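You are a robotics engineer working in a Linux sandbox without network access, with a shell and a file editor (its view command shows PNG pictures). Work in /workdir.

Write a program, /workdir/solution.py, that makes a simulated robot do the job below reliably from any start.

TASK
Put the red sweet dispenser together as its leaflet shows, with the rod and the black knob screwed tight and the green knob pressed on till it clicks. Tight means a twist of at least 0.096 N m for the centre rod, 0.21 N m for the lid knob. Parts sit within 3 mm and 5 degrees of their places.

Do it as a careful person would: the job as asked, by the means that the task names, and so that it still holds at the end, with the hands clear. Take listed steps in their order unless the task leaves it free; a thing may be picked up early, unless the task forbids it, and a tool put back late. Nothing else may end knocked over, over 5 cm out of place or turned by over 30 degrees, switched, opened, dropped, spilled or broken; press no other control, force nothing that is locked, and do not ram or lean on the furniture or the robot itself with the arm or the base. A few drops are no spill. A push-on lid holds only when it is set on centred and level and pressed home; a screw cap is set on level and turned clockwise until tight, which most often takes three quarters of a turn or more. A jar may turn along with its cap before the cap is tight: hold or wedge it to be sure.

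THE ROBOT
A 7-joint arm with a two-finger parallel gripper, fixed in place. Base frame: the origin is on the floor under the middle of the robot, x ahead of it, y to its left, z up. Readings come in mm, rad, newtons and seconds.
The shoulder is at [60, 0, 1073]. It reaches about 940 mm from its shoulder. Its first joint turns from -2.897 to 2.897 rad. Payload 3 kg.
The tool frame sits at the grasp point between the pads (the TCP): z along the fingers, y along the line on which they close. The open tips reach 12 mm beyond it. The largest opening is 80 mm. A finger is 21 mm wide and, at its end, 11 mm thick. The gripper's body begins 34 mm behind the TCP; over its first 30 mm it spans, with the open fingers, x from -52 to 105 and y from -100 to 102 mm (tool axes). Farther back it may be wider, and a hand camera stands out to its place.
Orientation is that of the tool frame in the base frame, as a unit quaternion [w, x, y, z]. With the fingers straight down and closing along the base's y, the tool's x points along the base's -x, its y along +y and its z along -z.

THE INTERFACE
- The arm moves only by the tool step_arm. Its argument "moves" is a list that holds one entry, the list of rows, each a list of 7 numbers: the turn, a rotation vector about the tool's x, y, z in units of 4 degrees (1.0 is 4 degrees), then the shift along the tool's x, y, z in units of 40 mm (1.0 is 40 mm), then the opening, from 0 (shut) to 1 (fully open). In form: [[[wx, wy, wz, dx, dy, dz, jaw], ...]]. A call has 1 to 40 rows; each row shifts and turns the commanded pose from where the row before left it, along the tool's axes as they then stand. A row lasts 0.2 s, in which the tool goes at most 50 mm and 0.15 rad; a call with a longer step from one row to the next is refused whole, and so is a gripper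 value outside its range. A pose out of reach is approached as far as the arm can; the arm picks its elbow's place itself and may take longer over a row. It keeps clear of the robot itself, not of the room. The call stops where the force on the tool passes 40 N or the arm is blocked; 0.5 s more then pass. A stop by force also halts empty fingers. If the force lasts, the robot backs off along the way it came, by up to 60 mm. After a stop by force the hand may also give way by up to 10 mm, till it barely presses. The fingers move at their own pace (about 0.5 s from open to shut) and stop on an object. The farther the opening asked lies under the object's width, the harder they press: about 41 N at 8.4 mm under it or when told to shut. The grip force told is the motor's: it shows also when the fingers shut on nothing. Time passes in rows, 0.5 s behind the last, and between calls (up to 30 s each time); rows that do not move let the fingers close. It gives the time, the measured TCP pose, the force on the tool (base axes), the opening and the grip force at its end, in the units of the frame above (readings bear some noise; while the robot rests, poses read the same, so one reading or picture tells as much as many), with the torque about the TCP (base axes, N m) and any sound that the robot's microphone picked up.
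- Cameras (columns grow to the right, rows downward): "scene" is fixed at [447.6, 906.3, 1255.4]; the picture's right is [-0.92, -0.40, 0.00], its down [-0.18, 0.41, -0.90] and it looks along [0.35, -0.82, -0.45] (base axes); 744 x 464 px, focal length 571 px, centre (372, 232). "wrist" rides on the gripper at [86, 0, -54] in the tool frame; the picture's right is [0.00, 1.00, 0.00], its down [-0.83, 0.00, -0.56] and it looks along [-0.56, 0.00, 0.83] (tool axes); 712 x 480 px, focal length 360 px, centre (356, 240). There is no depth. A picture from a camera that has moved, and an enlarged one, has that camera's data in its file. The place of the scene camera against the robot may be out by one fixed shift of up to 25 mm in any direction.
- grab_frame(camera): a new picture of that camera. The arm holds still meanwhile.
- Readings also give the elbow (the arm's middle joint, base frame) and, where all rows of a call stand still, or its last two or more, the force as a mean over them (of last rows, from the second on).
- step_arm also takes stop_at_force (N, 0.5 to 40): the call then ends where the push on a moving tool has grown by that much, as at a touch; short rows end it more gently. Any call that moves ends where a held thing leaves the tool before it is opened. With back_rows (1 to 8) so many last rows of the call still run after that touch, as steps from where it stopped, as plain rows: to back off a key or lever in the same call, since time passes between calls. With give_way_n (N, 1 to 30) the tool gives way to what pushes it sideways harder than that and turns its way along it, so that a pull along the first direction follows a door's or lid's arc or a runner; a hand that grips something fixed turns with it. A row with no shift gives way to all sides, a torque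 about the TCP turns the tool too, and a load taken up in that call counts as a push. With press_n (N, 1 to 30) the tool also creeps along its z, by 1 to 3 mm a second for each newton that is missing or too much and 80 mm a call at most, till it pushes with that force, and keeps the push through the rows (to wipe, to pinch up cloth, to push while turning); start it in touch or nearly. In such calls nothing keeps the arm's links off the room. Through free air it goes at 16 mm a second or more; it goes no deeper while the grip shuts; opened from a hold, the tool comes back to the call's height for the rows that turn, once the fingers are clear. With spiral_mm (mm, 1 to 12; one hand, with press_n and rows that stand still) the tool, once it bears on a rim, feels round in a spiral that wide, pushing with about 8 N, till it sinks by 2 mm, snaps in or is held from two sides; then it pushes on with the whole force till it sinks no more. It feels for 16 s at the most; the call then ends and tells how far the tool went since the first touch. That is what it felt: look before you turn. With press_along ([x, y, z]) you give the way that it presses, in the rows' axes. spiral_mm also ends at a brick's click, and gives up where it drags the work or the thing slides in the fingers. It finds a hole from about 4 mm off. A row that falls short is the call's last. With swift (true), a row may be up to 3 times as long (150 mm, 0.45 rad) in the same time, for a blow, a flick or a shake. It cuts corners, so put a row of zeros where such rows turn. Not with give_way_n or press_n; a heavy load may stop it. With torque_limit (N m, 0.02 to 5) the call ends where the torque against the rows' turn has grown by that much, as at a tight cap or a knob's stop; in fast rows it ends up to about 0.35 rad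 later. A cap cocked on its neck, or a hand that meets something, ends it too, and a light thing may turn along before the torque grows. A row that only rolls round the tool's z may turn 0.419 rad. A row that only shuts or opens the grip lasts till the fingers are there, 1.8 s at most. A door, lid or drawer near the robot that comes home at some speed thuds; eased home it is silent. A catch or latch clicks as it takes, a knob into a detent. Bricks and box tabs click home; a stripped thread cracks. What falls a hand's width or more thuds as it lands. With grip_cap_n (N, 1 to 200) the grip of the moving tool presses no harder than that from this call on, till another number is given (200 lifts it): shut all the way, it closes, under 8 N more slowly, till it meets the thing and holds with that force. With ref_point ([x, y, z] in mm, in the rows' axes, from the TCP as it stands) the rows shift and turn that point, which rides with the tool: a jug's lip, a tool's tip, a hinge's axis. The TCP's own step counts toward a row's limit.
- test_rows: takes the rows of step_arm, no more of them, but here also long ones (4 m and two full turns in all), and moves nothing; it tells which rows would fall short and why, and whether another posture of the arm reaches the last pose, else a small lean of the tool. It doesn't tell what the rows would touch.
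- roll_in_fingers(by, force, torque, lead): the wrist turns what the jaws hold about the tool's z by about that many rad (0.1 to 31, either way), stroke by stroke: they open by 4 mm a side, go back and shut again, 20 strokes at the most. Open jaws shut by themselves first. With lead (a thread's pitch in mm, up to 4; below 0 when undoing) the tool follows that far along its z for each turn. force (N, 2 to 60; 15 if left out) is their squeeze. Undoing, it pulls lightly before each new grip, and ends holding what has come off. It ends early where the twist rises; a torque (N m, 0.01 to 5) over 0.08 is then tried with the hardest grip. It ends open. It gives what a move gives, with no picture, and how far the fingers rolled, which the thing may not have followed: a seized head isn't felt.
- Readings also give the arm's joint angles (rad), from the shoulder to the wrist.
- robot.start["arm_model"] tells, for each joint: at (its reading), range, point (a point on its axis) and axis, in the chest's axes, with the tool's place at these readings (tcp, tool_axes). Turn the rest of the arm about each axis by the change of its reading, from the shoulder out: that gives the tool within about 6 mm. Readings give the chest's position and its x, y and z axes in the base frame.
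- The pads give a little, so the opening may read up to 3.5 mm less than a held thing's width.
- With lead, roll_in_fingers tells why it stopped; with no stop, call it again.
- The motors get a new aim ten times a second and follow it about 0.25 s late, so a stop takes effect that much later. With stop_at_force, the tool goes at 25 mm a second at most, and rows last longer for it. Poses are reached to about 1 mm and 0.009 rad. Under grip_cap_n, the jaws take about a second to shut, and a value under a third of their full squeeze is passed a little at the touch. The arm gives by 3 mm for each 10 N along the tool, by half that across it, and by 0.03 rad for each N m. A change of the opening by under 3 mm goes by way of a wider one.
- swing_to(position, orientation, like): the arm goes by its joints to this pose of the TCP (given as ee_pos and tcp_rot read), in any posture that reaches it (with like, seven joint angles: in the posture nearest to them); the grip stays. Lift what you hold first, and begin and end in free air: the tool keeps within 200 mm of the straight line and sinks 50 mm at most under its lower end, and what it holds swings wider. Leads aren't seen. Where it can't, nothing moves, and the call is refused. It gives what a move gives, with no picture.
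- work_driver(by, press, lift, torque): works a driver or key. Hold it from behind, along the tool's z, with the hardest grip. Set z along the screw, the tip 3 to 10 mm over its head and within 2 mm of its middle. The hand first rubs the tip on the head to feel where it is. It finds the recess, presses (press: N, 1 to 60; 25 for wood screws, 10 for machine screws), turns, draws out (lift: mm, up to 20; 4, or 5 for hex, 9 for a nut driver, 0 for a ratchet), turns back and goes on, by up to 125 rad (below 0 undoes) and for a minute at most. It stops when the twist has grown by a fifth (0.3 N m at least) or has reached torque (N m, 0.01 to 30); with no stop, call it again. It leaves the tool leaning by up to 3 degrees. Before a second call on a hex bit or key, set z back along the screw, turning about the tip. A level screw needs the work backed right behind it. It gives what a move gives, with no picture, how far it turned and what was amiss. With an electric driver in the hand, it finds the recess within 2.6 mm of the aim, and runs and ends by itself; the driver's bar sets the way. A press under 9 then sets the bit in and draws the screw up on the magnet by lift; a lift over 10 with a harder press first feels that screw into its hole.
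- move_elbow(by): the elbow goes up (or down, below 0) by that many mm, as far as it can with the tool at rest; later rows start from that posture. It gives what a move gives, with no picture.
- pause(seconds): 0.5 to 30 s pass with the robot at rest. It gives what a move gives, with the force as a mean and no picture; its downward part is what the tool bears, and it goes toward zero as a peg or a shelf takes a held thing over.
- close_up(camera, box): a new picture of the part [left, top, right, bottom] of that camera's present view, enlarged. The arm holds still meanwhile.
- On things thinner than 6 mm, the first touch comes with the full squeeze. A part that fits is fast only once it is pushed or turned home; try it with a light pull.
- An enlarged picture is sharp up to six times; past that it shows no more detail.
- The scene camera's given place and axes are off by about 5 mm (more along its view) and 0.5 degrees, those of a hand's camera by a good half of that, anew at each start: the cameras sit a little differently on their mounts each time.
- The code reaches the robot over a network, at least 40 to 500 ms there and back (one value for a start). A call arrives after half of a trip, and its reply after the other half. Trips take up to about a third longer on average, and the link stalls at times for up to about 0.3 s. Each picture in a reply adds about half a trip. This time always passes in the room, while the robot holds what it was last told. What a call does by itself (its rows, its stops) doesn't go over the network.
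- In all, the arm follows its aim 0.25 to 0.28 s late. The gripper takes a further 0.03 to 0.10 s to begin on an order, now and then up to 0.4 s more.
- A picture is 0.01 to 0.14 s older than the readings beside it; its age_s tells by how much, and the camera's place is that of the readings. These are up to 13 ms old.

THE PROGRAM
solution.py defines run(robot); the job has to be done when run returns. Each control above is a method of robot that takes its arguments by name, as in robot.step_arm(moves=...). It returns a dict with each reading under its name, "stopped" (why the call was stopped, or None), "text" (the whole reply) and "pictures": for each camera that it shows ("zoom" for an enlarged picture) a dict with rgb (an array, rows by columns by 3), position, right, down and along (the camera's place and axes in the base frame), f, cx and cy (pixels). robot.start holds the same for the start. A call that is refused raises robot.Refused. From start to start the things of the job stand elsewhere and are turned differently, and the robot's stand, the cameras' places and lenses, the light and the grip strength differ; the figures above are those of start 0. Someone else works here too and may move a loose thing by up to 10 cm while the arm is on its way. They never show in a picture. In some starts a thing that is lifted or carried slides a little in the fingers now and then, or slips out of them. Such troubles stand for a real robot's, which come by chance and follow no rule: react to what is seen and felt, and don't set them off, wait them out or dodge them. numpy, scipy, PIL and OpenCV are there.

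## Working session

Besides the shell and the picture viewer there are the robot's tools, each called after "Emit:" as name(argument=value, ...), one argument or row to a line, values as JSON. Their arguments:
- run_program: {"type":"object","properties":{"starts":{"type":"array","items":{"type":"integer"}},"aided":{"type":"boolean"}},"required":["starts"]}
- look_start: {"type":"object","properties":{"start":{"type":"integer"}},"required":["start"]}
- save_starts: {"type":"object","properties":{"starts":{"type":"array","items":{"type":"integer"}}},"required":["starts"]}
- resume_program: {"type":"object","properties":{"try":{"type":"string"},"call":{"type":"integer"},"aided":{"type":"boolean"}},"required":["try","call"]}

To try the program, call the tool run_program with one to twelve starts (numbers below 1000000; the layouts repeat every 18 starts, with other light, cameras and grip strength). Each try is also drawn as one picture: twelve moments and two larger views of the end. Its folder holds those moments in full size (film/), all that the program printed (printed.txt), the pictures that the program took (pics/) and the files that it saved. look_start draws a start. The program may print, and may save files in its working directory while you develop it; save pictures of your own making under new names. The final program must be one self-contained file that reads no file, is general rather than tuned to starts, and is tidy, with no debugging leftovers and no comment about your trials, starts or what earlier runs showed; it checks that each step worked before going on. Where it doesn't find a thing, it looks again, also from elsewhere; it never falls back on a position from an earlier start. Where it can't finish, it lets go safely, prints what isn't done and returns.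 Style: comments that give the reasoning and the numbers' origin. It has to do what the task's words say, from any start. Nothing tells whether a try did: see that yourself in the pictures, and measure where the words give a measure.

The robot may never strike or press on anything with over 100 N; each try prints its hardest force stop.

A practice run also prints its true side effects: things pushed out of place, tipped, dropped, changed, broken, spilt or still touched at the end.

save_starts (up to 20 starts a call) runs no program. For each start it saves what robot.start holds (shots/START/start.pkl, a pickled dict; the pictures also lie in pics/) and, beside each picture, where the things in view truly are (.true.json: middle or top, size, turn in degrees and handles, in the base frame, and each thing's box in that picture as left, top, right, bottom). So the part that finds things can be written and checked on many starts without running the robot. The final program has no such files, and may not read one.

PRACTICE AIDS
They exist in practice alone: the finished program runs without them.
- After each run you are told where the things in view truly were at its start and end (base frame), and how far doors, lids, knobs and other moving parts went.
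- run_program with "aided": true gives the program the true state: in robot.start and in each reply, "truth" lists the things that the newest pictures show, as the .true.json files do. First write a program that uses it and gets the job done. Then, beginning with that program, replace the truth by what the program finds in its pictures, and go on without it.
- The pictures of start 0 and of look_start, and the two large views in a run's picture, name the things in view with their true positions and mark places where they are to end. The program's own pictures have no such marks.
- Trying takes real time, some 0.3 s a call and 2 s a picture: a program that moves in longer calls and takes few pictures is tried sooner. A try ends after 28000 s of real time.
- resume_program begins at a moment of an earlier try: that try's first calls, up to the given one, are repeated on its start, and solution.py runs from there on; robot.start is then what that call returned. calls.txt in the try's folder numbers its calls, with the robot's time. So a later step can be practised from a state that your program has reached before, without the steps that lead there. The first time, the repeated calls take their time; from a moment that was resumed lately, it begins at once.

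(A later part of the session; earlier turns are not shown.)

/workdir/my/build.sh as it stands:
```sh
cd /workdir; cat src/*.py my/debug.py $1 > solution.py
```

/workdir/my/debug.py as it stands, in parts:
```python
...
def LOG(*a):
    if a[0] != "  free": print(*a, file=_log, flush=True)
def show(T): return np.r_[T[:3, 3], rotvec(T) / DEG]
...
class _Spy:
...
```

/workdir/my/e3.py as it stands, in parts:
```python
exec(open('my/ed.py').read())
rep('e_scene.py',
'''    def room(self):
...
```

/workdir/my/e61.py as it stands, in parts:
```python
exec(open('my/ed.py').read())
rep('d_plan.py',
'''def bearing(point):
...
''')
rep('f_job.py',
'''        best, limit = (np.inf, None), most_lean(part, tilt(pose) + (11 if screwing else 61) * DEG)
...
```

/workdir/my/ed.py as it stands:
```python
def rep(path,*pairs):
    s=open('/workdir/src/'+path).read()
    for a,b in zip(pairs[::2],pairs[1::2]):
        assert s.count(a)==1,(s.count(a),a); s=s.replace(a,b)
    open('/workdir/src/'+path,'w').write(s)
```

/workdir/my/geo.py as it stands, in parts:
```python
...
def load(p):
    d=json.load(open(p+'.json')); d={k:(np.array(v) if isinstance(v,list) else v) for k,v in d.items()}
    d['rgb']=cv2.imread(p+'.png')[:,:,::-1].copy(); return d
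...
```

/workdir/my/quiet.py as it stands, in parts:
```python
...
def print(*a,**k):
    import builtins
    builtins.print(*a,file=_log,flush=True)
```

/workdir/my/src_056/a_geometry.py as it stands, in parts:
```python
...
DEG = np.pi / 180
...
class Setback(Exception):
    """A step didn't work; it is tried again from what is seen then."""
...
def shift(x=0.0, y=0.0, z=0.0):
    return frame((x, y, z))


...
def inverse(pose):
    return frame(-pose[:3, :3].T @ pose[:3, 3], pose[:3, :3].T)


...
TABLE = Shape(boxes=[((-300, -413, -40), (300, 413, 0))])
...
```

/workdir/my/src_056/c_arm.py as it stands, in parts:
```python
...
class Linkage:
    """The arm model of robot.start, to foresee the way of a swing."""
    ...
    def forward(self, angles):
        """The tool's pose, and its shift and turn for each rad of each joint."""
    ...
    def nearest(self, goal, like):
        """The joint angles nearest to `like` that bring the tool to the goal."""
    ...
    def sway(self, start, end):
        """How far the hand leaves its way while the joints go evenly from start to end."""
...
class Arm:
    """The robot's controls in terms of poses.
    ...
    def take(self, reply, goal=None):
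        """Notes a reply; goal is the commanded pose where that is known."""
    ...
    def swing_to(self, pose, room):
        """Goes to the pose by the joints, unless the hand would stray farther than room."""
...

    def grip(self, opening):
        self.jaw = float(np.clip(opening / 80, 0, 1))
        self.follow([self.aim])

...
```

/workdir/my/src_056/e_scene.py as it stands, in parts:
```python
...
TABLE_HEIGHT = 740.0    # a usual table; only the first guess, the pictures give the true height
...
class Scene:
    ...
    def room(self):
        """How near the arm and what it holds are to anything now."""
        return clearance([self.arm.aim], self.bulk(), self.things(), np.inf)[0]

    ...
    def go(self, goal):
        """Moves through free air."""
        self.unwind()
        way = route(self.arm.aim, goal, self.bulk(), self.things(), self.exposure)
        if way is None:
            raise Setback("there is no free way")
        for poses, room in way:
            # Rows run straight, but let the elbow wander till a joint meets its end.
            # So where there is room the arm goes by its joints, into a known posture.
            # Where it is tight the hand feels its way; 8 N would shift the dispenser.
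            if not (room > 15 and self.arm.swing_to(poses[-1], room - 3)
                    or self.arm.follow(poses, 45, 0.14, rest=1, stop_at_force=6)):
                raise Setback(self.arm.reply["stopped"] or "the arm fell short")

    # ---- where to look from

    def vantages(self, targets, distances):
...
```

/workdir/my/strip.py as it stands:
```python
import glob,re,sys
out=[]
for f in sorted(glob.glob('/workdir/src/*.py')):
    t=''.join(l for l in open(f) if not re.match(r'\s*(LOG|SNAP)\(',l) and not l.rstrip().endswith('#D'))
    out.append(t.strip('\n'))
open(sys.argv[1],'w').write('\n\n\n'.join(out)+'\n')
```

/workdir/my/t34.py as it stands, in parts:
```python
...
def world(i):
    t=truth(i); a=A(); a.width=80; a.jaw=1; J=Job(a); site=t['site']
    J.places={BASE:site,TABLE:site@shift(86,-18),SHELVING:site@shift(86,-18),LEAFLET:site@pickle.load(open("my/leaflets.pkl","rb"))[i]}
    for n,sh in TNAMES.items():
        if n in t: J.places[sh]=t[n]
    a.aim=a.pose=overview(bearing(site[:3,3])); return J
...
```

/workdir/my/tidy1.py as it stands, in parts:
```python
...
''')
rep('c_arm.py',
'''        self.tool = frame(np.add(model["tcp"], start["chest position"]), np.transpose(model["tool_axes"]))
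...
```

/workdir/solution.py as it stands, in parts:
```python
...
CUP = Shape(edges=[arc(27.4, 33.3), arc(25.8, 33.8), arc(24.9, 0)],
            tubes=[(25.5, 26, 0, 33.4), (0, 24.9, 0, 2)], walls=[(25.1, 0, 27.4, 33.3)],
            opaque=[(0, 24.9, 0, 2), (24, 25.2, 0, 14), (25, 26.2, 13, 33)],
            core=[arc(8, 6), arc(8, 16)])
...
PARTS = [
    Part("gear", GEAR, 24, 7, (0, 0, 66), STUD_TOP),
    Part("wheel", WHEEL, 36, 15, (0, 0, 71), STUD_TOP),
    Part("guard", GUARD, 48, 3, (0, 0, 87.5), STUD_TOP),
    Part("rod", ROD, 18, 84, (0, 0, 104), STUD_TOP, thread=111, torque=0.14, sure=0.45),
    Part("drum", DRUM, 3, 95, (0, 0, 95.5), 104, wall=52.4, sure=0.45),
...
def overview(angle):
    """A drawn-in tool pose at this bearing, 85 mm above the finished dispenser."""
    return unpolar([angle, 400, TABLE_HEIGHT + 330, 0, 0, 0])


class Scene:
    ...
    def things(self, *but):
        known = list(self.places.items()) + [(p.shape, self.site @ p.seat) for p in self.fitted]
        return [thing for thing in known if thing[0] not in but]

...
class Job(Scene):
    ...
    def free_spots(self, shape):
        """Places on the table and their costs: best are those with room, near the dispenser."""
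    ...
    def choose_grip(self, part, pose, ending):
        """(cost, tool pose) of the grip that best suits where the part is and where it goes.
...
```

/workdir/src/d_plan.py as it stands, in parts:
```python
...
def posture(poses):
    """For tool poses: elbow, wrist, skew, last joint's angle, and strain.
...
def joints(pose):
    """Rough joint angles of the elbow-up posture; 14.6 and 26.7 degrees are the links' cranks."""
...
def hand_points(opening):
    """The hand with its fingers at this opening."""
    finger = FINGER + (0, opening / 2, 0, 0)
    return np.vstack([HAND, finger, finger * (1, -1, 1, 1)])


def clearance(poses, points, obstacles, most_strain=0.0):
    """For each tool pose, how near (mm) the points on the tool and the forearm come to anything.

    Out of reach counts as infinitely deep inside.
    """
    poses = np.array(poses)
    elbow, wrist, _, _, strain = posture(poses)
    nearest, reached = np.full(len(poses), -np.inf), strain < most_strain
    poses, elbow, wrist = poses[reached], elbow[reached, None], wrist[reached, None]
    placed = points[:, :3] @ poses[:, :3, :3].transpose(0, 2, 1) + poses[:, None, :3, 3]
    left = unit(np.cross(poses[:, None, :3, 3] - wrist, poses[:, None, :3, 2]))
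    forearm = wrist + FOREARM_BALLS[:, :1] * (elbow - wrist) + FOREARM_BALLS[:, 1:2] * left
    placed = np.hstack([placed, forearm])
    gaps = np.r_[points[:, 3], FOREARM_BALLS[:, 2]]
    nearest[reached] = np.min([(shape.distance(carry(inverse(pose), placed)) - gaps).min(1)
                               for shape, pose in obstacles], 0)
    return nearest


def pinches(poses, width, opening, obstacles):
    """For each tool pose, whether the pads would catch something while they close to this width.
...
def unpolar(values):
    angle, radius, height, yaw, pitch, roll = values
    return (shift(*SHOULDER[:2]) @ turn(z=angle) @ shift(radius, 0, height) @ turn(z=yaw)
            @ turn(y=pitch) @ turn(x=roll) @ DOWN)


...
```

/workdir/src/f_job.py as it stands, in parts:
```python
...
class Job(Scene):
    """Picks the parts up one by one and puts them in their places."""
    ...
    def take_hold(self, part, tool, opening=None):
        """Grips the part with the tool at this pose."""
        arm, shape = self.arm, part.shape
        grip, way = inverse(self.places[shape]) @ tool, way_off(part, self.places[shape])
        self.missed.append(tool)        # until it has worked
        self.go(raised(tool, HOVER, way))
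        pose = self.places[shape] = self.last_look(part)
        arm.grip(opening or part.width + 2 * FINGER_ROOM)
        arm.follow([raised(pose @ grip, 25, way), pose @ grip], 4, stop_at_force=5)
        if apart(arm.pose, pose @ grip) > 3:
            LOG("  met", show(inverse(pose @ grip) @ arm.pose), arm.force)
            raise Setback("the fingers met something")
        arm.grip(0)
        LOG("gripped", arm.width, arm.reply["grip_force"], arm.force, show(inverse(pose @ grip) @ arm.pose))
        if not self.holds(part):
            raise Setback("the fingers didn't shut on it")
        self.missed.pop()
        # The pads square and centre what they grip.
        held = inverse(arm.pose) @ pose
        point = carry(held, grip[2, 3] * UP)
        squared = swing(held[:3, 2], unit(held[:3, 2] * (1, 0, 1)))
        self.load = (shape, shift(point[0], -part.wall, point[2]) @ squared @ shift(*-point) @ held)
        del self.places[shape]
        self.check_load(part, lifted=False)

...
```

```bash
cd /workdir; sed -n 119,123p runs/057_start166/log.txt; grep -l "leant" runs/*/log.txt | tr '\n' ' '; echo; grep -h "leant" runs/0[3-5]*/log.txt | cut -c1-260; sed -n 205,226p runs/057_start166/calls.txt | tr '\n' ';'; ls runs/057_start166/film; grep -c sway runs/057*/log.txt; grep "sway" runs/057*/log.txt runs/05[345]*/log.txt | cut -c1-200 | head -40
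```

```text
  sway 17 17 [-0.1   0.05  0.02  2.54  0.5   0.56 -1.82] [ 0.1   0.33  0.    2.46  0.    0.35 -0.42]
last look 0.93 [-0.04 -0.23  0.  ] true[-0.1 -0.3 -0.2]
    [220 step_arm] stopped in row 10: the arm was blocked (forearm on something outside); the commanded pose is now the measured one ['the forearm leant on something, up to 56 N', 'hardest press of base, trunk or arm so far: 44 N']
  met [  1.76  -5.31 -35.45   0.16  -1.03   0.09] [-0.7 -0.1 -0.9]
SETBACK black knob the fingers met something 48.4 [-123.   -156.6    50.45] 530.5
runs/019_start2/log.txt runs/025_start40/log.txt runs/043_start130/log.txt runs/057_start166/log.txt 
    [224 step_arm] stopped in row 9: the arm was blocked (forearm on something outside); the commanded pose is now the measured one ['the forearm leant on something, up to 42 N', 'hardest press of base, trunk or arm so far: 41 N']
    [220 step_arm] stopped in row 10: the arm was blocked (forearm on something outside); the commanded pose is now the measured one ['the forearm leant on something, up to 56 N', 'hardest press of base, trunk or arm so far: 44 N']
205 507.4 s step_arm;206 508.2 s step_arm;207 509.2 s step_arm;208 511.7 s step_arm;209 512.7 s step_arm;210 512.8 s grab_frame;211 515.3 s swing_to;212 516.5 s swing_to;213 516.6 s grab_frame;214 519.4 s swing_to;215 521.7 s swing_to;216 521.7 s close_up;217 525.9 s swing_to;218 525.9 s close_up;219 527.1 s step_arm;220 530.5 s step_arm;221 532.2 s swing_to;222 533.2 s step_arm;223 533.2 s grab_frame;224 536.5 s swing_to;225 536.5 s close_up;226 540.9 s swing_to;00_0s.png
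01_29s.png
02_53s.png
03_105s.png
04_135s.png
05_173s.png
06_216s.png
07_272s.png
08_452s.png
09_530s.png
10_732s.png
11_871s.png
runs/057_start159/log.txt:0
runs/057_start165/log.txt:3
runs/057_start166/log.txt:1
runs/057_start165/log.txt:  sway 15 14 [-1.25  0.59  0.24  2.    0.38  0.19 -0.86] [-1.08  0.5   0.17  2.    0.51  0.79 -2.11]
runs/057_start165/log.txt:  sway 16 14 [-1.25  0.59  0.24  2.    0.38  0.19 -0.86] [-1.48  0.58  0.58  2.02  0.19  0.72 -1.9 ]
runs/057_start165/log.txt:  sway 28 13 [-1.55  0.56  0.66  2.02  0.14  0.74 -1.85] [-1.02  0.31 -0.    2.15 -0.    0.68 -1.39]
runs/057_start166/log.txt:  sway 17 17 [-0.1   0.05  0.02  2.54  0.5   0.56 -1.82] [ 0.1   0.33  0.    2.46  0.    0.35 -0.42]
runs/053_start150/log.txt:  sway 22 20 [ 0.79  0.4  -0.08  1.74 -0.27  0.98  1.55] [0.63 0.5  0.   1.55 0.01 1.18 0.08]
runs/053_start150/log.txt:  sway 24 20 [ 0.79  0.4  -0.08  1.74 -0.27  0.98  1.55] [ 0.49  0.51  0.18  1.55 -0.09  1.18  0.14]
runs/053_start150/log.txt:  sway 20 19 [ 0.49  0.5   0.17  1.55 -0.08  1.18  0.13] [ 0.79  0.61 -0.11  1.38 -0.32  1.37 -0.98]
runs/053_start150/log.txt:  sway 22 19 [ 0.49  0.5   0.17  1.55 -0.08  1.18  0.13] [ 0.56  0.62  0.2   1.37 -0.5   1.42 -0.89]
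runs/053_start150/log.txt:  sway 18 17 [ 0.64  1.02 -0.04  1.06 -0.2   1.26 -1.05] [ 0.86  0.88 -0.34  1.58 -0.5   0.45 -1.85]
runs/053_start150/log.txt:  sway 29 17 [ 0.64  1.02 -0.04  1.06 -0.2   1.26 -1.05] [ 0.63  0.85 -0.07  1.55 -0.83  0.55 -1.68]
runs/053_start150/log.txt:  sway 23 23 [ 1.36  0.77 -0.01  1.35  0.01  1.11  0.07] [ 1.52  0.65 -0.11  1.61 -0.25  0.84  1.53]
runs/053_start150/log.txt:  sway 28 23 [ 1.36  0.77 -0.01  1.35  0.01  1.11  0.07] [ 1.77  0.69 -0.41  1.62 -0.    0.82  1.39]
runs/053_start150/log.txt:  sway 23 17 [ 1.46 -0.   -0.02  2.44 -0.07  0.27  0.11] [ 0.82  0.12  0.04  2.14  0.52  0.93 -1.82]
runs/053_start150/log.txt:  sway 23 17 [ 1.46 -0.   -0.02  2.44 -0.07  0.27  0.11] [ 1.01  0.12 -0.16  2.13  0.54  0.94 -1.84]
runs/054_start149/log.txt:  sway 25 24 [ 1.19  0.86 -0.01  0.97 -0.1   1.49 -0.57] [ 0.9   0.6   0.1   1.51  0.24  0.99 -1.52]
runs/054_start149/log.txt:  sway 27 24 [ 1.19  0.86 -0.01  0.97 -0.1   1.49 -0.57] [ 0.82  0.61  0.2   1.51  0.17  0.99 -1.48]
runs/054_start149/log.txt:  sway 27 23 [ 0.88  0.6   0.13  1.52  0.22  0.99 -1.51] [ 1.21  0.86 -0.04  0.96 -0.08  1.49 -0.58]
runs/054_start149/log.txt:  sway 29 23 [ 0.88  0.6   0.13  1.52  0.22  0.99 -1.51] [ 1.25  0.86 -0.11  0.96 -0.03  1.49 -0.6 ]
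```

View /workdir/runs/057_start166/film.png

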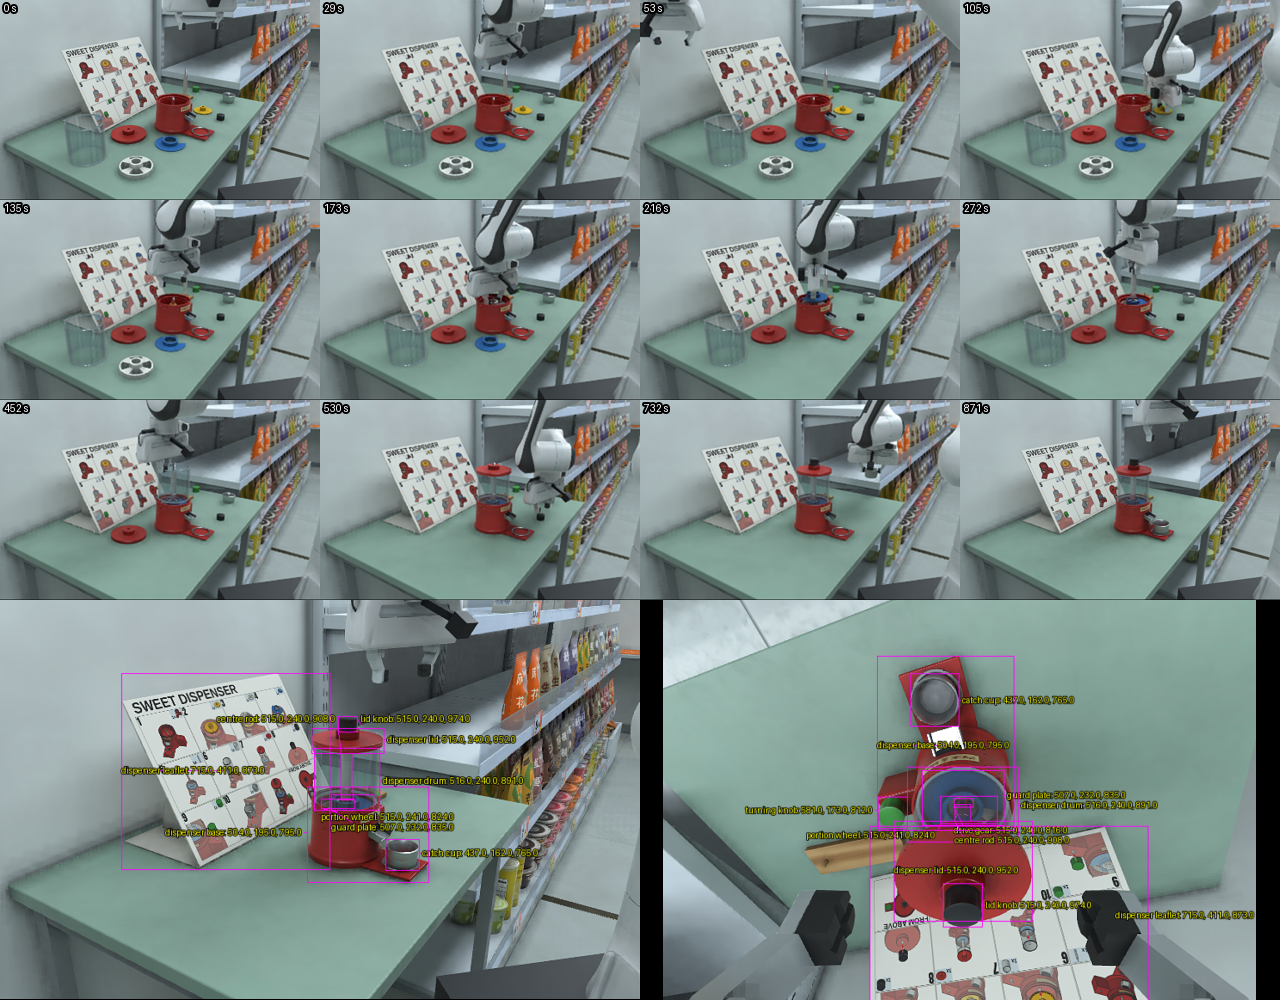

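```bash
cd /workdir; for r in 019_start2 025_start40 043_start130; do echo == $r; grep -B4 -A8 "leant" runs/$r/log.txt | cut -c1-250; done; python3 - <<'EOF'
import cv2
im=cv2.imread('/workdir/runs/057_start166/film/09_530s.png'); print(im.shape)
cv2.imwrite('/workdir/my/t1.png',cv2.resize(im[:300,220:600],None,fx=3,fy=3,interpolation=cv2.INTER_CUBIC))
EOF
```

```text
== 019_start2
  free [ 110.09 -156.05   -0.55   -0.25    0.15  -44.96]
inspect green knob 0.96 0.94 [ 109.78 -156.25    0.      0.      0.    -44.96]
grip green knob best_seating 3.66 [ 44.33 700.3  760.29  25.67 -20.     0.  ]
last look 0.96 [-0.19  0.23  0.  ] true[ 1.3 -0.6 -0.4]
    [371 step_arm] stopped in row 5: the arm was blocked (forearm on something outside); the commanded pose is now the measured one ['the forearm leant on something, up to 44 N', 'hardest press of base, trunk or arm so far: 42 N']
  met [-16.57  -6.36 -54.33   0.41  -0.67  -0.04] [ 0.3  0.7 -0.4]
SETBACK green knob the fingers met something 51.9 [ 109.78 -162.99   76.62] 999.1
  free [ 110.07 -155.78   -0.48    0.19   -0.06  -44.96]
inspect green knob 0.96 0.96 [ 109.99 -155.7     0.      0.      0.    -44.96]
grip green knob best_seating 5.66 [ 44.38 700.51 760.29  25.62 -20.    -0.  ]
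last look 0.95 [ 0.04 -0.42  0.  ] true[ 1.3 -0.5 -0.4]
    [384 step_arm] stopped in row 5: the arm was blocked (forearm on something outside); the commanded pose is now the measured one ['the forearm leant on something, up to 43 N', 'hardest press of base, trunk or arm so far: 42 N']
  met [-20.11  -1.4  -44.9    0.32  -0.99  -0.18] [-0.1 -0.9  0.1]
SETBACK green knob the fingers met something 51.9 [ 113.53 -155.79   68.96] 1029.3
  free [ 110.26 -155.95   -0.08    0.18   -0.12  -44.96]
inspect green knob 0.97 0.96 [ 110.2  -155.97    0.      0.      0.    -44.96]
grip green knob best_seating 7.64 [ 44.36 700.72 760.29  25.64 -20.     0.  ]
last look 0.95 [-0.18 -0.14  0.  ] true[ 1.2 -0.7 -0.4]
    [397 step_arm] stopped in row 5: the arm was blocked (forearm on something outside); the commanded pose is now the measured one ['the forearm leant on something, up to 46 N', 'hardest press of base, trunk or arm so far: 45 N']
  met [-20.09  -3.26 -45.13   0.42  -0.93  -0.2 ] [-0.4 -0.1  0.3]
SETBACK green knob the fingers met something 51.9 [ 114.47 -157.44   69.17] 1070.3
  free [ 110.01 -155.76   -0.34    0.19   -0.07  -44.96]
inspect green knob 0.96 0.96 [ 109.94 -155.71    0.      0.      0.    -44.96]
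grip green knob best_seating 9.67 [ 44.38 700.46 760.29  25.62 -20.     0.  ]
last look 0.96 [ 0.18 -0.11  0.  ] true[ 1.2 -0.8 -0.4]
    [410 step_arm] stopped in row 5: the arm was blocked (forearm on something outside); the commanded pose is now the measured one ['the forearm leant on something, up to 45 N', 'hardest press of base, trunk or arm so far: 45 N']
  met [-19.52  -1.91 -45.04   0.23  -0.9   -0.33] [-0.3  0.6  0. ]
SETBACK green knob the fingers met something 52.0 [ 113.46 -156.41   68.9 ] 1102.8
  free [ 110.04 -155.88   -0.41    0.22   -0.06  -44.96]
inspect green knob 0.96 0.95 [ 109.96 -155.82    0.      0.      0.    -44.96]
grip green knob best_seating 11.66 [ 44.37 700.48 760.29  25.63 -20.     0.  ]
last look 0.96 [ 0.24 -0.48  0.  ] true[ 1.  -0.3 -0.4]
    [423 step_arm] stopped in row 5: the arm was blocked (forearm on something outside); the commanded pose is now the measured one ['the forearm leant on something, up to 55 N', 'hardest press of base, trunk or arm so far: 54 N']
  met [-19.31  -2.38 -45.39   0.57  -0.95  -0.23] [1.1 0.9 0.5]
SETBACK green knob the fingers met something 52.0 [ 113.17 -157.37   69.15] 1134.6
  free [ 109.97 -155.95   -0.52    0.16   -0.04  -44.96]
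inspect green knob 0.95 0.95 [ 109.9  -155.85    0.      0.      0.    -44.96]
grip green knob best_seating 13.66 [ 44.36 700.42 760.29  25.64 -20.     0.  ]
last look 0.96 [0.15 0.12 0.  ] true[ 1.1 -0.9 -0.4]
    [436 step_arm] stopped in row 5: the arm was blocked (forearm on something outside); the commanded pose is now the measured one ['the forearm leant on something, up to 45 N', 'hardest press of base, trunk or arm so far: 54 N']
  met [-20.71  -2.53 -44.75   0.41  -0.82   0.13] [ 0.9  1.  -0.3]
SETBACK green knob the fingers met something 52.3 [ 114.92 -156.41   69.03] 1168.4
  free [ 110.14 -155.87   -0.5     0.19   -0.04  -44.96]
inspect green knob 0.95 0.95 [ 110.06 -155.78    0.      0.      0.    -44.96]
grip green knob best_seating 15.66 [ 44.37 700.58 760.29  25.63 -20.    -0.  ]
last look 0.96 [ 0.12 -0.27  0.  ] true[ 1.1 -0.6 -0.4]
    [449 step_arm] stopped in row 5: the arm was blocked (forearm on something outside); the commanded pose is now the measured one ['the forearm leant on something, up to 45 N', 'hardest press of base, trunk or arm so far: 54 N']
  met [-19.84  -2.58 -45.     0.33  -0.9    0.23] [-0.2  0.5 -0.5]
SETBACK green knob the fingers met something 52.1 [ 114.   -157.01   68.97] 1202.5
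  free [ 110.09 -155.93   -0.24    0.18   -0.09  -44.96]
inspect green knob 0.94 0.96 [ 110.03 -155.91    0.      0.      0.    -44.96]
grip green knob best_seating 17.65 [ 44.36 700.55 760.29  25.64 -20.     0.  ]
last look 0.95 [0.07 0.   0.  ] true[ 1.1 -0.8 -0.4]
    [462 step_arm] stopped in row 5: the arm was blocked (forearm on something outside); the commanded pose is now the measured one ['the forearm leant on something, up to 54 N', 'hardest press of base, trunk or arm so far: 54 N']
  met [-18.89  -2.6  -45.55   0.3   -0.91   0.08] [ 0.1 -0.2 -0.4]
SETBACK green knob the fingers met something 52.0 [ 113.15 -157.39   69.16] 1236.4
== 025_start40
  free [-122.56 -287.02   23.54  -33.58   83.     34.98]
inspect cup 0.74 0.77 [-121.53 -285.45   26.24] 88 true[-1.4 -1.  -1.2] tilt 85
grip cup best_parking 2.41 [ -1.71 571.7  767.72  91.35  53.    -0.02]
last look 0.71 [-0.02 -0.14  0.  ] true[-1.5 -0.4 -1.2] tilt 85
    [179 step_arm] stopped in row 12: the arm was blocked (forearm on something outside); the commanded pose is now the measured one ['the forearm leant on something, up to 43 N', 'hardest press of base, trunk or arm so far: 42 N']
  met [ 15.05  -3.29 -13.12   0.37  -0.45   0.51] [ 0.9 -0.2 -0.1]
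SETBACK cup the fingers met something 71.8 [ -95.91 -264.8    47.27] 502.4
  likeliest cup [(0.76, [-30.0, -201.0, 34.0], 180), (0.74, [-28.0, -199.0, 34.0], 180), (0.74, [-28.0, -198.0, 34.0], 180)]
  free [ -29.89 -201.99   32.75   68.34  165.12    3.31]
  free [ -45.32 -203.51   20.11  -26.6   133.25   11.01]
inspect cup 0.58 0.49 [ -29.35 -201.54   33.8 ] 180 true[  -7.2 -108.5    8.8] tilt 85
  likeliest cup [(0.73, [-122.0, -285.0, 26.0], 88), (0.68, [-40.0, -178.0, 34.0], 180), (0.68, [-41.0, -178.0, 34.0], 180)]
  free [-122.15 -285.49   23.78  -33.29   80.75   36.04]
== 043_start130
inspect black knob 0.9 0.94 [-118.79 -152.54    0.  ] 0 true[-1.2  0.2  0. ]
grip black knob best_seating 0.66 [  5.59 480.47 754.97  24.41  -0.     0.  ]
  sway 17 17 [-0.03  0.05 -0.05  2.54  0.51  0.56 -1.83] [ 0.1   0.34 -0.    2.45  0.    0.35 -0.43]
last look 0.92 [-0.34 -0.57  0.  ] true[-0.8  0.7  0. ]
    [224 step_arm] stopped in row 9: the arm was blocked (forearm on something outside); the commanded pose is now the measured one ['the forearm leant on something, up to 42 N', 'hardest press of base, trunk or arm so far: 41 N']
  met [  2.91  -3.61 -37.76   0.12  -0.44  -0.02] [ 0.1 -0.3  0.4]
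SETBACK black knob the fingers met something 47.9 [-123.16 -155.46   52.76] 518.2
  joints differ [ 0.06  0.02 -0.    2.54 -0.    0.59 -0.65] [0.222, 0.017, -0.159, 2.536, 0.003, 0.592, -0.646]
  likeliest black knob [(0.94, [-119.0, -153.0, 0.0], 0), (0.94, [-119.0, -153.0, 0.0], 0), (0.21, [-43.0, -77.0, 0.0], 0)]
  hole (0.9546051331934294, 1, 1) 1.3552438
inspect black knob 0.95 0.93 [-119.21 -152.77    0.  ] 0 true[-1.   0.6  0. ]
grip black knob best_seating 0.7 [  5.54 480.28 754.97  54.46  -0.    -0.  ]
last look 0.93 [0.01 0.23 0.  ] true[-1.   0.4  0. ]
(400, 640, 3)
```

View /workdir/my/t1.png

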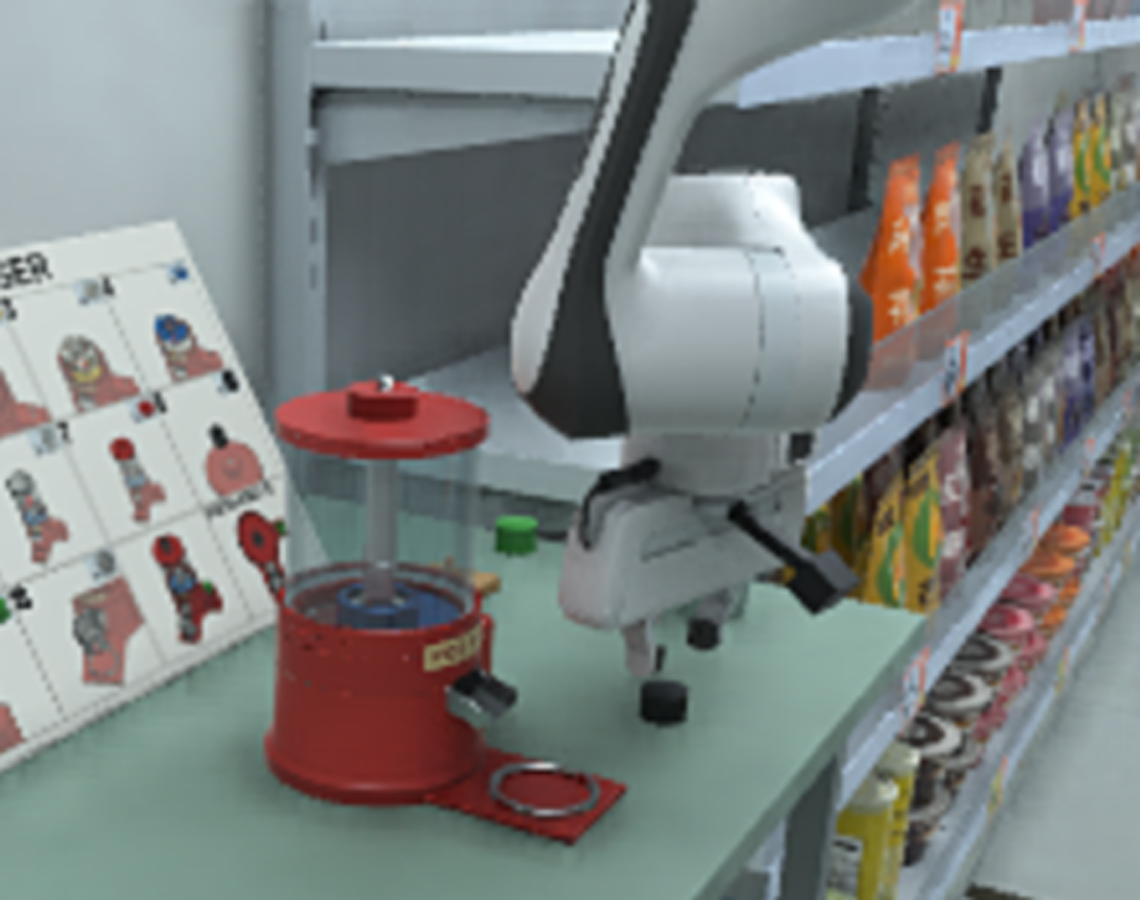

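```bash
cd /workdir; export OMP_NUM_THREADS=1 OPENBLAS_NUM_THREADS=1; cat > my/t64.py <<'EOF'
exec(open('my/t34.py').read().split("if __name__")[0]); import pickle
L=Linkage(pickle.load(open('shots/4/start.pkl','rb')))
now=np.array([-0.1,0.05,0.02,2.54,0.5,0.56,-1.82]); goal=unpolar(np.array([5.69*DEG,479.52,805.19,24.31*DEG,0,0]))
can=L.nearest(goal,joints(goal)); kept=L.nearest(goal,now); half=L.nearest(goal,(can+kept)/2)
print('start canon',L.nearest(L.forward(now)[0],joints(L.forward(now)[0])))
for n,a in (('can',can),('half',half),('kept',kept)): print(n,a,'sway from now',round(L.sway(now,a),1),'in place to can',round(L.sway(a,can),1))
print('kept->half',L.sway(kept,half))
# how well the rough posture's last joint agrees with the exact one over usual poses
r=np.random.default_rng(0); d=[]
for _ in range(300):
    p=unpolar(np.array([r.uniform(-1,1),r.uniform(420,800),r.uniform(780,1050),r.uniform(-1.5,2.5),r.choice([0,0,-.4,.4,-.8]),0]))
    if posture(p[None])[4][0]<0: d.append(abs(L.nearest(p,joints(p))[6]-joints(p)[6]))
print(np.percentile(d,[50,90,99]),len(d))
EOF
python3 my/t64.py; grep -h "joints differ" runs/05[3-7]*/log.txt | python3 -c "
import sys,re,numpy as np
d=[]
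for l in sys.stdin:
    v=[float(x) for x in re.findall(r'-?\d+\.\d*',l)]
    if len(v)==14: d.append(abs(v[6]-v[13]))
print(len(d),np.percentile(d,[50,90,99,100]))"
```

```text
start canon [-0.1   0.05  0.02  2.54  0.5   0.56 -1.82]
can [ 0.1   0.33 -0.    2.45 -0.    0.35 -0.42] sway from now 17.1 in place to can 0.0
half [ 0.28  0.34 -0.16  2.45  0.15  0.36 -0.54] sway from now 16.1 in place to can 0.7
kept [ 0.47  0.36 -0.32  2.45  0.31  0.37 -0.65] sway from now 15.7 in place to can 3.0
kept->half 0.8061337714032116
[0.   0.05 0.12] 240
80 [0.011   0.0211  0.04077 0.07   ]
```

```bash
cd /workdir; export OMP_NUM_THREADS=1 OPENBLAS_NUM_THREADS=1
cat > my/e62.py <<'EOF'
exec(open('my/ed.py').read())
rep('c_arm.py',
'''    def grip(self, opening):
''','''    def straighten(self, room):
        """Swings, with the tool in its place, into the posture that clearances are reckoned for.

        A wrist that is 0.08 rad from it carries the forearm's plate about 10 mm aside.
        """
        planned = self.linkage.nearest(self.aim, joints(self.aim))
        if abs(planned - self.reply["joint angles"])[4:].max() > 0.08:
            was = np.array(self.reply["joint angles"])  #D
            self.swing_to(self.aim, room)
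            LOG("  straighten", round(room), was, planned, np.array(self.reply["joint angles"]), show(inverse(self.aim) @ self.pose))

    def grip(self, opening):
''')
rep('e_scene.py',
'''                raise Setback(self.arm.reply["stopped"] or "the arm fell short")
''','''                raise Setback(self.arm.reply["stopped"] or "the arm fell short")
        if self.room() > 10:
            self.arm.straighten(self.room() - 5)
''')
rep('f_job.py',
'''            raise Setback("the fingers met something")
''','''            raise Setback(f"the hand didn't get down to it ({arm.reply['stopped']})")
''')
EOF
python3 my/e62.py
cat > my/x_smoke.py <<'EOF'

def run(robot):
    robot=_Spy(robot); job=Job(Arm(robot)); arm=job.arm
    job.places={TABLE: shift(600,0,TABLE_HEIGHT+140)}
    goal=unpolar([0.2,480,1000,0.4,0,0]); job.go(goal); LOG('there',arm.reply['joint angles'])
    for skew in ([0.47,0.36,-0.32,2.45,0.31,0.37,-0.65],[-0.3,0.3,0.45,2.45,-0.3,0.37,-0.2]):
        x,y,z,w=Rotation.from_matrix(goal[:3,:3]).as_quat()
        like=arm.linkage.nearest(goal,joints(goal)+np.array(skew)-[0.1,0.33,0,2.45,0,0.35,-0.42])
        arm.take(robot.swing_to(position=goal[:3,3].tolist(),orientation=[w,x,y,z],like=like.tolist())); LOG('skewed',arm.reply['joint angles'],job.room())
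        job.go(arm.aim); LOG('after',arm.reply['joint angles'],show(inverse(goal)@arm.pose))
    print(open('log.txt').read())
EOF
sh my/build.sh my/x_smoke.py; python3 -c "import solution"; rm -f log.txt snaps.pkl
```

```text
(no output)
```

Emit:
run_program(
  starts=[166],
  aided=true,
)

```text
start 166: the program ran to its end; ended at 6 s after 4 calls; force stops 0; side effects: none; picture: runs/058_start166/film.png
truly, at the start (base frame, mm): drive gear middle [626.0, 84.0, 750.0], turned 20.0 degrees; portion wheel middle [280.0, 399.0, 753.0], turned 20.0 degrees; guard plate middle [387.0, 285.0, 747.0], turned -132.0 degrees; dispenser drum middle [374.0, 528.0, 795.0], turned -85.0 degrees; dispenser lid middle [477.0, 399.0, 752.0], turned 137.0 degrees; catch cup middle [705.0, -64.0, 757.0], turned -91.0 degrees; centre rod middle [781.0, 114.0, 816.0], turned -48.0 degrees; lid knob middle [537.0, 47.0, 750.0], turned 122.0 degrees; turning knob middle [867.0, 31.0, 752.0], turned -17.0 degrees; dispenser base middle [504.0, 194.0, 795.0], turned -45.0 degrees
truly, at the end (base frame, mm): drive gear middle [626.0, 84.0, 750.0], turned 20.0 degrees; portion wheel middle [280.0, 399.0, 753.0], turned 20.0 degrees; guard plate middle [387.0, 285.0, 747.0], turned -132.0 degrees; dispenser drum middle [374.0, 528.0, 795.0], turned -85.0 degrees; dispenser lid middle [477.0, 399.0, 752.0], turned 137.0 degrees; catch cup middle [705.0, -64.0, 757.0], turned -91.0 degrees; centre rod middle [781.0, 114.0, 816.0], turned -48.0 degrees; lid knob middle [537.0, 47.0, 750.0], turned 122.0 degrees; turning knob middle [867.0, 31.0, 752.0], turned -17.0 degrees; dispenser base middle [504.0, 194.0, 795.0], turned -45.0 degrees; peg board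 middle [742.0, 156.0, 754.0], turned -48.0 degrees; dispenser leaflet middle [715.0, 411.0, 873.0], turned -45.0 degrees
there [0.264, -0.106, -0.063, 2.393, -0.012, 0.857, -0.394]
skewed [0.442, -0.112, -0.239, 2.393, -0.04, 0.857, -0.37] 108.68875000625223
after [0.442, -0.112, -0.239, 2.393, -0.04, 0.857, -0.37] [-0.25  0.24  0.1   0.22  0.07 -0.06]
skewed [-0.106, -0.115, 0.304, 2.395, 0.042, 0.859, -0.431] 108.9887500062523
after [-0.106, -0.115, 0.304, 2.395, 0.042, 0.859, -0.431] [ 0.23  0.08 -0.2   0.22  0.07 -0.06]
```

```bash
cd /workdir; export OMP_NUM_THREADS=1 OPENBLAS_NUM_THREADS=1
sed -i 's/TABLE_HEIGHT+140/TABLE_HEIGHT+30/; s/goal=unpolar(\[0.2,480,1000,0.4,0,0\]); job.go(goal)/job.go(unpolar([0.8,480,1010,0.4,0,0])); job.go(unpolar([0.1,480,1010,0.4,0,0])); goal=unpolar([0.1,480,815,0.42,0,0]); job.go(goal)/' my/x_smoke.py
sh my/build.sh my/x_smoke.py; python3 -c "import solution"; rm -f log.txt snaps.pkl
```

```text
(no output)
```

Emit:
run_program(
  starts=[166],
  aided=true,
)

```text
start 166: the program ran to its end; ended at 13 s after 9 calls; force stops 0; side effects: none; picture: runs/059_start166/film.png
truly, at the start (base frame, mm): drive gear middle [626.0, 84.0, 750.0], turned 20.0 degrees; portion wheel middle [280.0, 399.0, 753.0], turned 20.0 degrees; guard plate middle [387.0, 285.0, 747.0], turned -132.0 degrees; dispenser drum middle [374.0, 528.0, 795.0], turned -85.0 degrees; dispenser lid middle [477.0, 399.0, 752.0], turned 137.0 degrees; catch cup middle [705.0, -64.0, 757.0], turned -91.0 degrees; centre rod middle [781.0, 114.0, 816.0], turned -48.0 degrees; lid knob middle [537.0, 47.0, 750.0], turned 122.0 degrees; turning knob middle [867.0, 31.0, 752.0], turned -17.0 degrees; dispenser base middle [504.0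, 194.0, 795.0], turned -45.0 degrees
truly, at the end (base frame, mm): drive gear middle [626.0, 84.0, 750.0], turned 20.0 degrees; portion wheel middle [280.0, 399.0, 753.0], turned 20.0 degrees; guard plate middle [387.0, 285.0, 747.0], turned -132.0 degrees; dispenser drum middle [374.0, 528.0, 795.0], turned -85.0 degrees; dispenser lid middle [477.0, 399.0, 752.0], turned 137.0 degrees; catch cup middle [705.0, -64.0, 757.0], turned -91.0 degrees; centre rod middle [781.0, 114.0, 816.0], turned -48.0 degrees; lid knob middle [537.0, 47.0, 750.0], turned 122.0 degrees; turning knob middle [867.0, 31.0, 752.0], turned -17.0 degrees; dispenser base middle [504.0, 194.0, 795.0], turned -45.0 degrees; peg board middle [742.0, 156.0, 754.0], turned -48.0 degrees; dispenser leaflet middle [715.0, 411.0, 873.0], turned -45.0 degrees
there [0.101, 0.309, -0.002, 2.456, -0.01, 0.379, -0.412]
skewed [0.443, 0.326, -0.305, 2.452, 0.258, 0.391, -0.609] 33.89401382985852
  straighten 29 [ 0.44  0.33 -0.3   2.45  0.26  0.39 -0.61] [ 0.1   0.31  0.    2.46  0.    0.38 -0.43] [ 0.13  0.31 -0.02  2.46  0.03  0.38 -0.45] [ 0.  0.  0. -0. -0.  0.]
after [0.127, 0.307, -0.024, 2.459, 0.03, 0.375, -0.445] [ 0.4  -0.49 -0.6  -0.22 -0.06 -0.  ]
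skewed [-0.291, 0.333, 0.347, 2.449, -0.304, 0.394, -0.199] 33.68813986002806
  straighten 29 [-0.29  0.33  0.35  2.45 -0.3   0.39 -0.2 ] [ 0.1   0.31 -0.    2.46 -0.01  0.37 -0.41] [ 0.09  0.31  0.01  2.46 -0.02  0.38 -0.4 ] [ 0.  0.  0. -0. -0.  0.]
after [0.086, 0.309, 0.012, 2.456, -0.023, 0.38, -0.4] [ 0.35 -0.4   0.2   0.16  0.28  0.14]
```

```bash
cd /workdir; export OMP_NUM_THREADS=1 OPENBLAS_NUM_THREADS=1
python3 my/strip.py solution.py; awk 'length>100' solution.py; grep -n "LOG\|SNAP\|#D\|open(" solution.py; python3 -c "import solution"; python3 -m pyflakes solution.py 2>&1 | head -5; diff my/final_056.py solution.py; cp solution.py my/final_060.py; rm -rf my/src_060; cp -r src my/src_060
```

```text
python3.13: No module named pyflakes
708a709,717
>     def straighten(self, room):
>         """Swings, with the tool in its place, into the posture that clearances are reckoned for.
> 
>         A wrist that is 0.08 rad from it carries the forearm's plate about 10 mm aside.
>         """
>         planned = self.linkage.nearest(self.aim, joints(self.aim))
>         if abs(planned - self.reply["joint angles"])[4:].max() > 0.08:
>             self.swing_to(self.aim, room)
> 
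842a852,862
> def pinches(poses, width, opening, obstacles):
>     """For each tool pose, whether the pads would catch something while they close to this width.
> 
>     A finger has room inside the cup, for one, but its wall would then come between.
>     """
>     pad = FINGER[FINGER[:, 1] == 0]
>     swept = [pad + (0, side * y, 0, 0) for y in np.arange(width / 2 + 1, opening / 2)
>              for side in (1, -1)]
>     return clearance(poses, np.vstack(swept), obstacles, np.inf) < 0.4
> 
> 
905c925,938
< def open_route(start, goal, points, obstacles, dislike):
---
> def detours(a, b):
>     """Ways round a tall thing: a step aside and up at both ends, and drawn in between them.
> 
>     They are drawn by chance, so that a second search doesn't repeat the first.
>     """
>     for _ in range(150):
>         ends = [p + np.r_[np.random.uniform((-0.3, -60, 0), (0.3, 30, 120)), 0, 0, 0]
>                 for p in (a, b)]
>         radius, rise = np.random.uniform((380, 0), (600, 150))
>         ins = [np.r_[p[0], min(p[1], radius), p[2] + rise, p[3:]] for p in ends]
>         yield [a, ends[0], *ins, ends[1], b]
> 
> 
> def open_route(start, goal, points, obstacles, dislike, ways=ways_between):
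915c948
<     for way in map(hops, ways_between(polar(start), polar(goal))):
---
>     for way in map(hops, ways(polar(start), polar(goal))):
957,959c990,993
<         way = open_route(out[-1], back[-1], points, obstacles, dislike)
<         if way is not None:
<             return [(out, 0)] + way + [(back[::-1], 0)]
---
>         for ways in (ways_between, detours):
>             way = open_route(out[-1], back[-1], points, obstacles, dislike, ways)
>             if way is not None:
>                 return [(out, 0)] + way + [(back[::-1], 0)]
1137a1172,1173
>         if self.room() > 10:
>             self.arm.straighten(self.room() - 5)
1537a1574
>         self.unreached = []     # places on the table that a part couldn't be carried to
1581a1619
>         cost += sum(3.0 * (length(spots - place) < 120) for place in self.unreached)
1650a1689
>         opening = part.width + 2 * FINGER_ROOM
1657,1658c1696,1697
<                 tools, part.width + 2 * FINGER_ROOM, self.things(part.shape), (0, 20, HOVER),
<                 way=way_off(part, pose))
---
>                 tools, opening, self.things(part.shape), (0, 20, HOVER), way=way_off(part, pose))
>             cost[pinches(tools, part.width, opening, self.things(part.shape, TABLE))] = np.inf
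1690a1730,1731
>             if room > 0 and pinches([tool], part.width, opening(x), obstacles)[0]:
>                 room = 0.0
1780c1821
<             raise Setback("the fingers met something")
---
>             raise Setback(f"the hand didn't get down to it ({arm.reply['stopped']})")
1847a1889
>         self.unreached.append(stand[:3, 3])     # until the hand is there
1848a1891
>         self.unreached.pop()
```

```bash
cd /workdir; export OMP_NUM_THREADS=1 OPENBLAS_NUM_THREADS=1
cat > my/e63.py <<'EOF'
exec(open('my/ed.py').read())
rep('d_plan.py','''                               for shape, pose in obstacles], 0)
''','''                               for shape, pose in obstacles], 0, initial=np.inf)
''')
EOF
python3 my/e63.py; python3 - <<'EOF'
exec(open('my/t34.py').read().split("if __name__")[0]); import pickle
J=world(4); p=overview(0.3)
print(clearance([p,p],hand_points(80),[]),clearance([p,p],hand_points(80),J.things()),pinches([p],30,48,[]),clearance([shift(2000)@p],hand_points(80),J.things()))
for k in (0,4,6): print(J.choose_grip(PARTS[k],J.places[PARTS[k].shape],J.best_seating)[0])
print(J.free_spots(CUP)[1])
EOF
python3 my/strip.py solution.py; awk 'length>100' solution.py; grep -n "LOG\|SNAP\|#D\|open(" solution.py; python3 -c "import solution"; cp solution.py my/final_060.py; rm -rf my/src_060; cp -r src my/src_060
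```

```text
[inf inf] [220.59 220.59] [False] [-inf]
0.5972187166824825
0.003949414363653459
0.4442059581769442
[0.   0.01 0.17 0.18 0.63 0.7  0.74 0.75]
```

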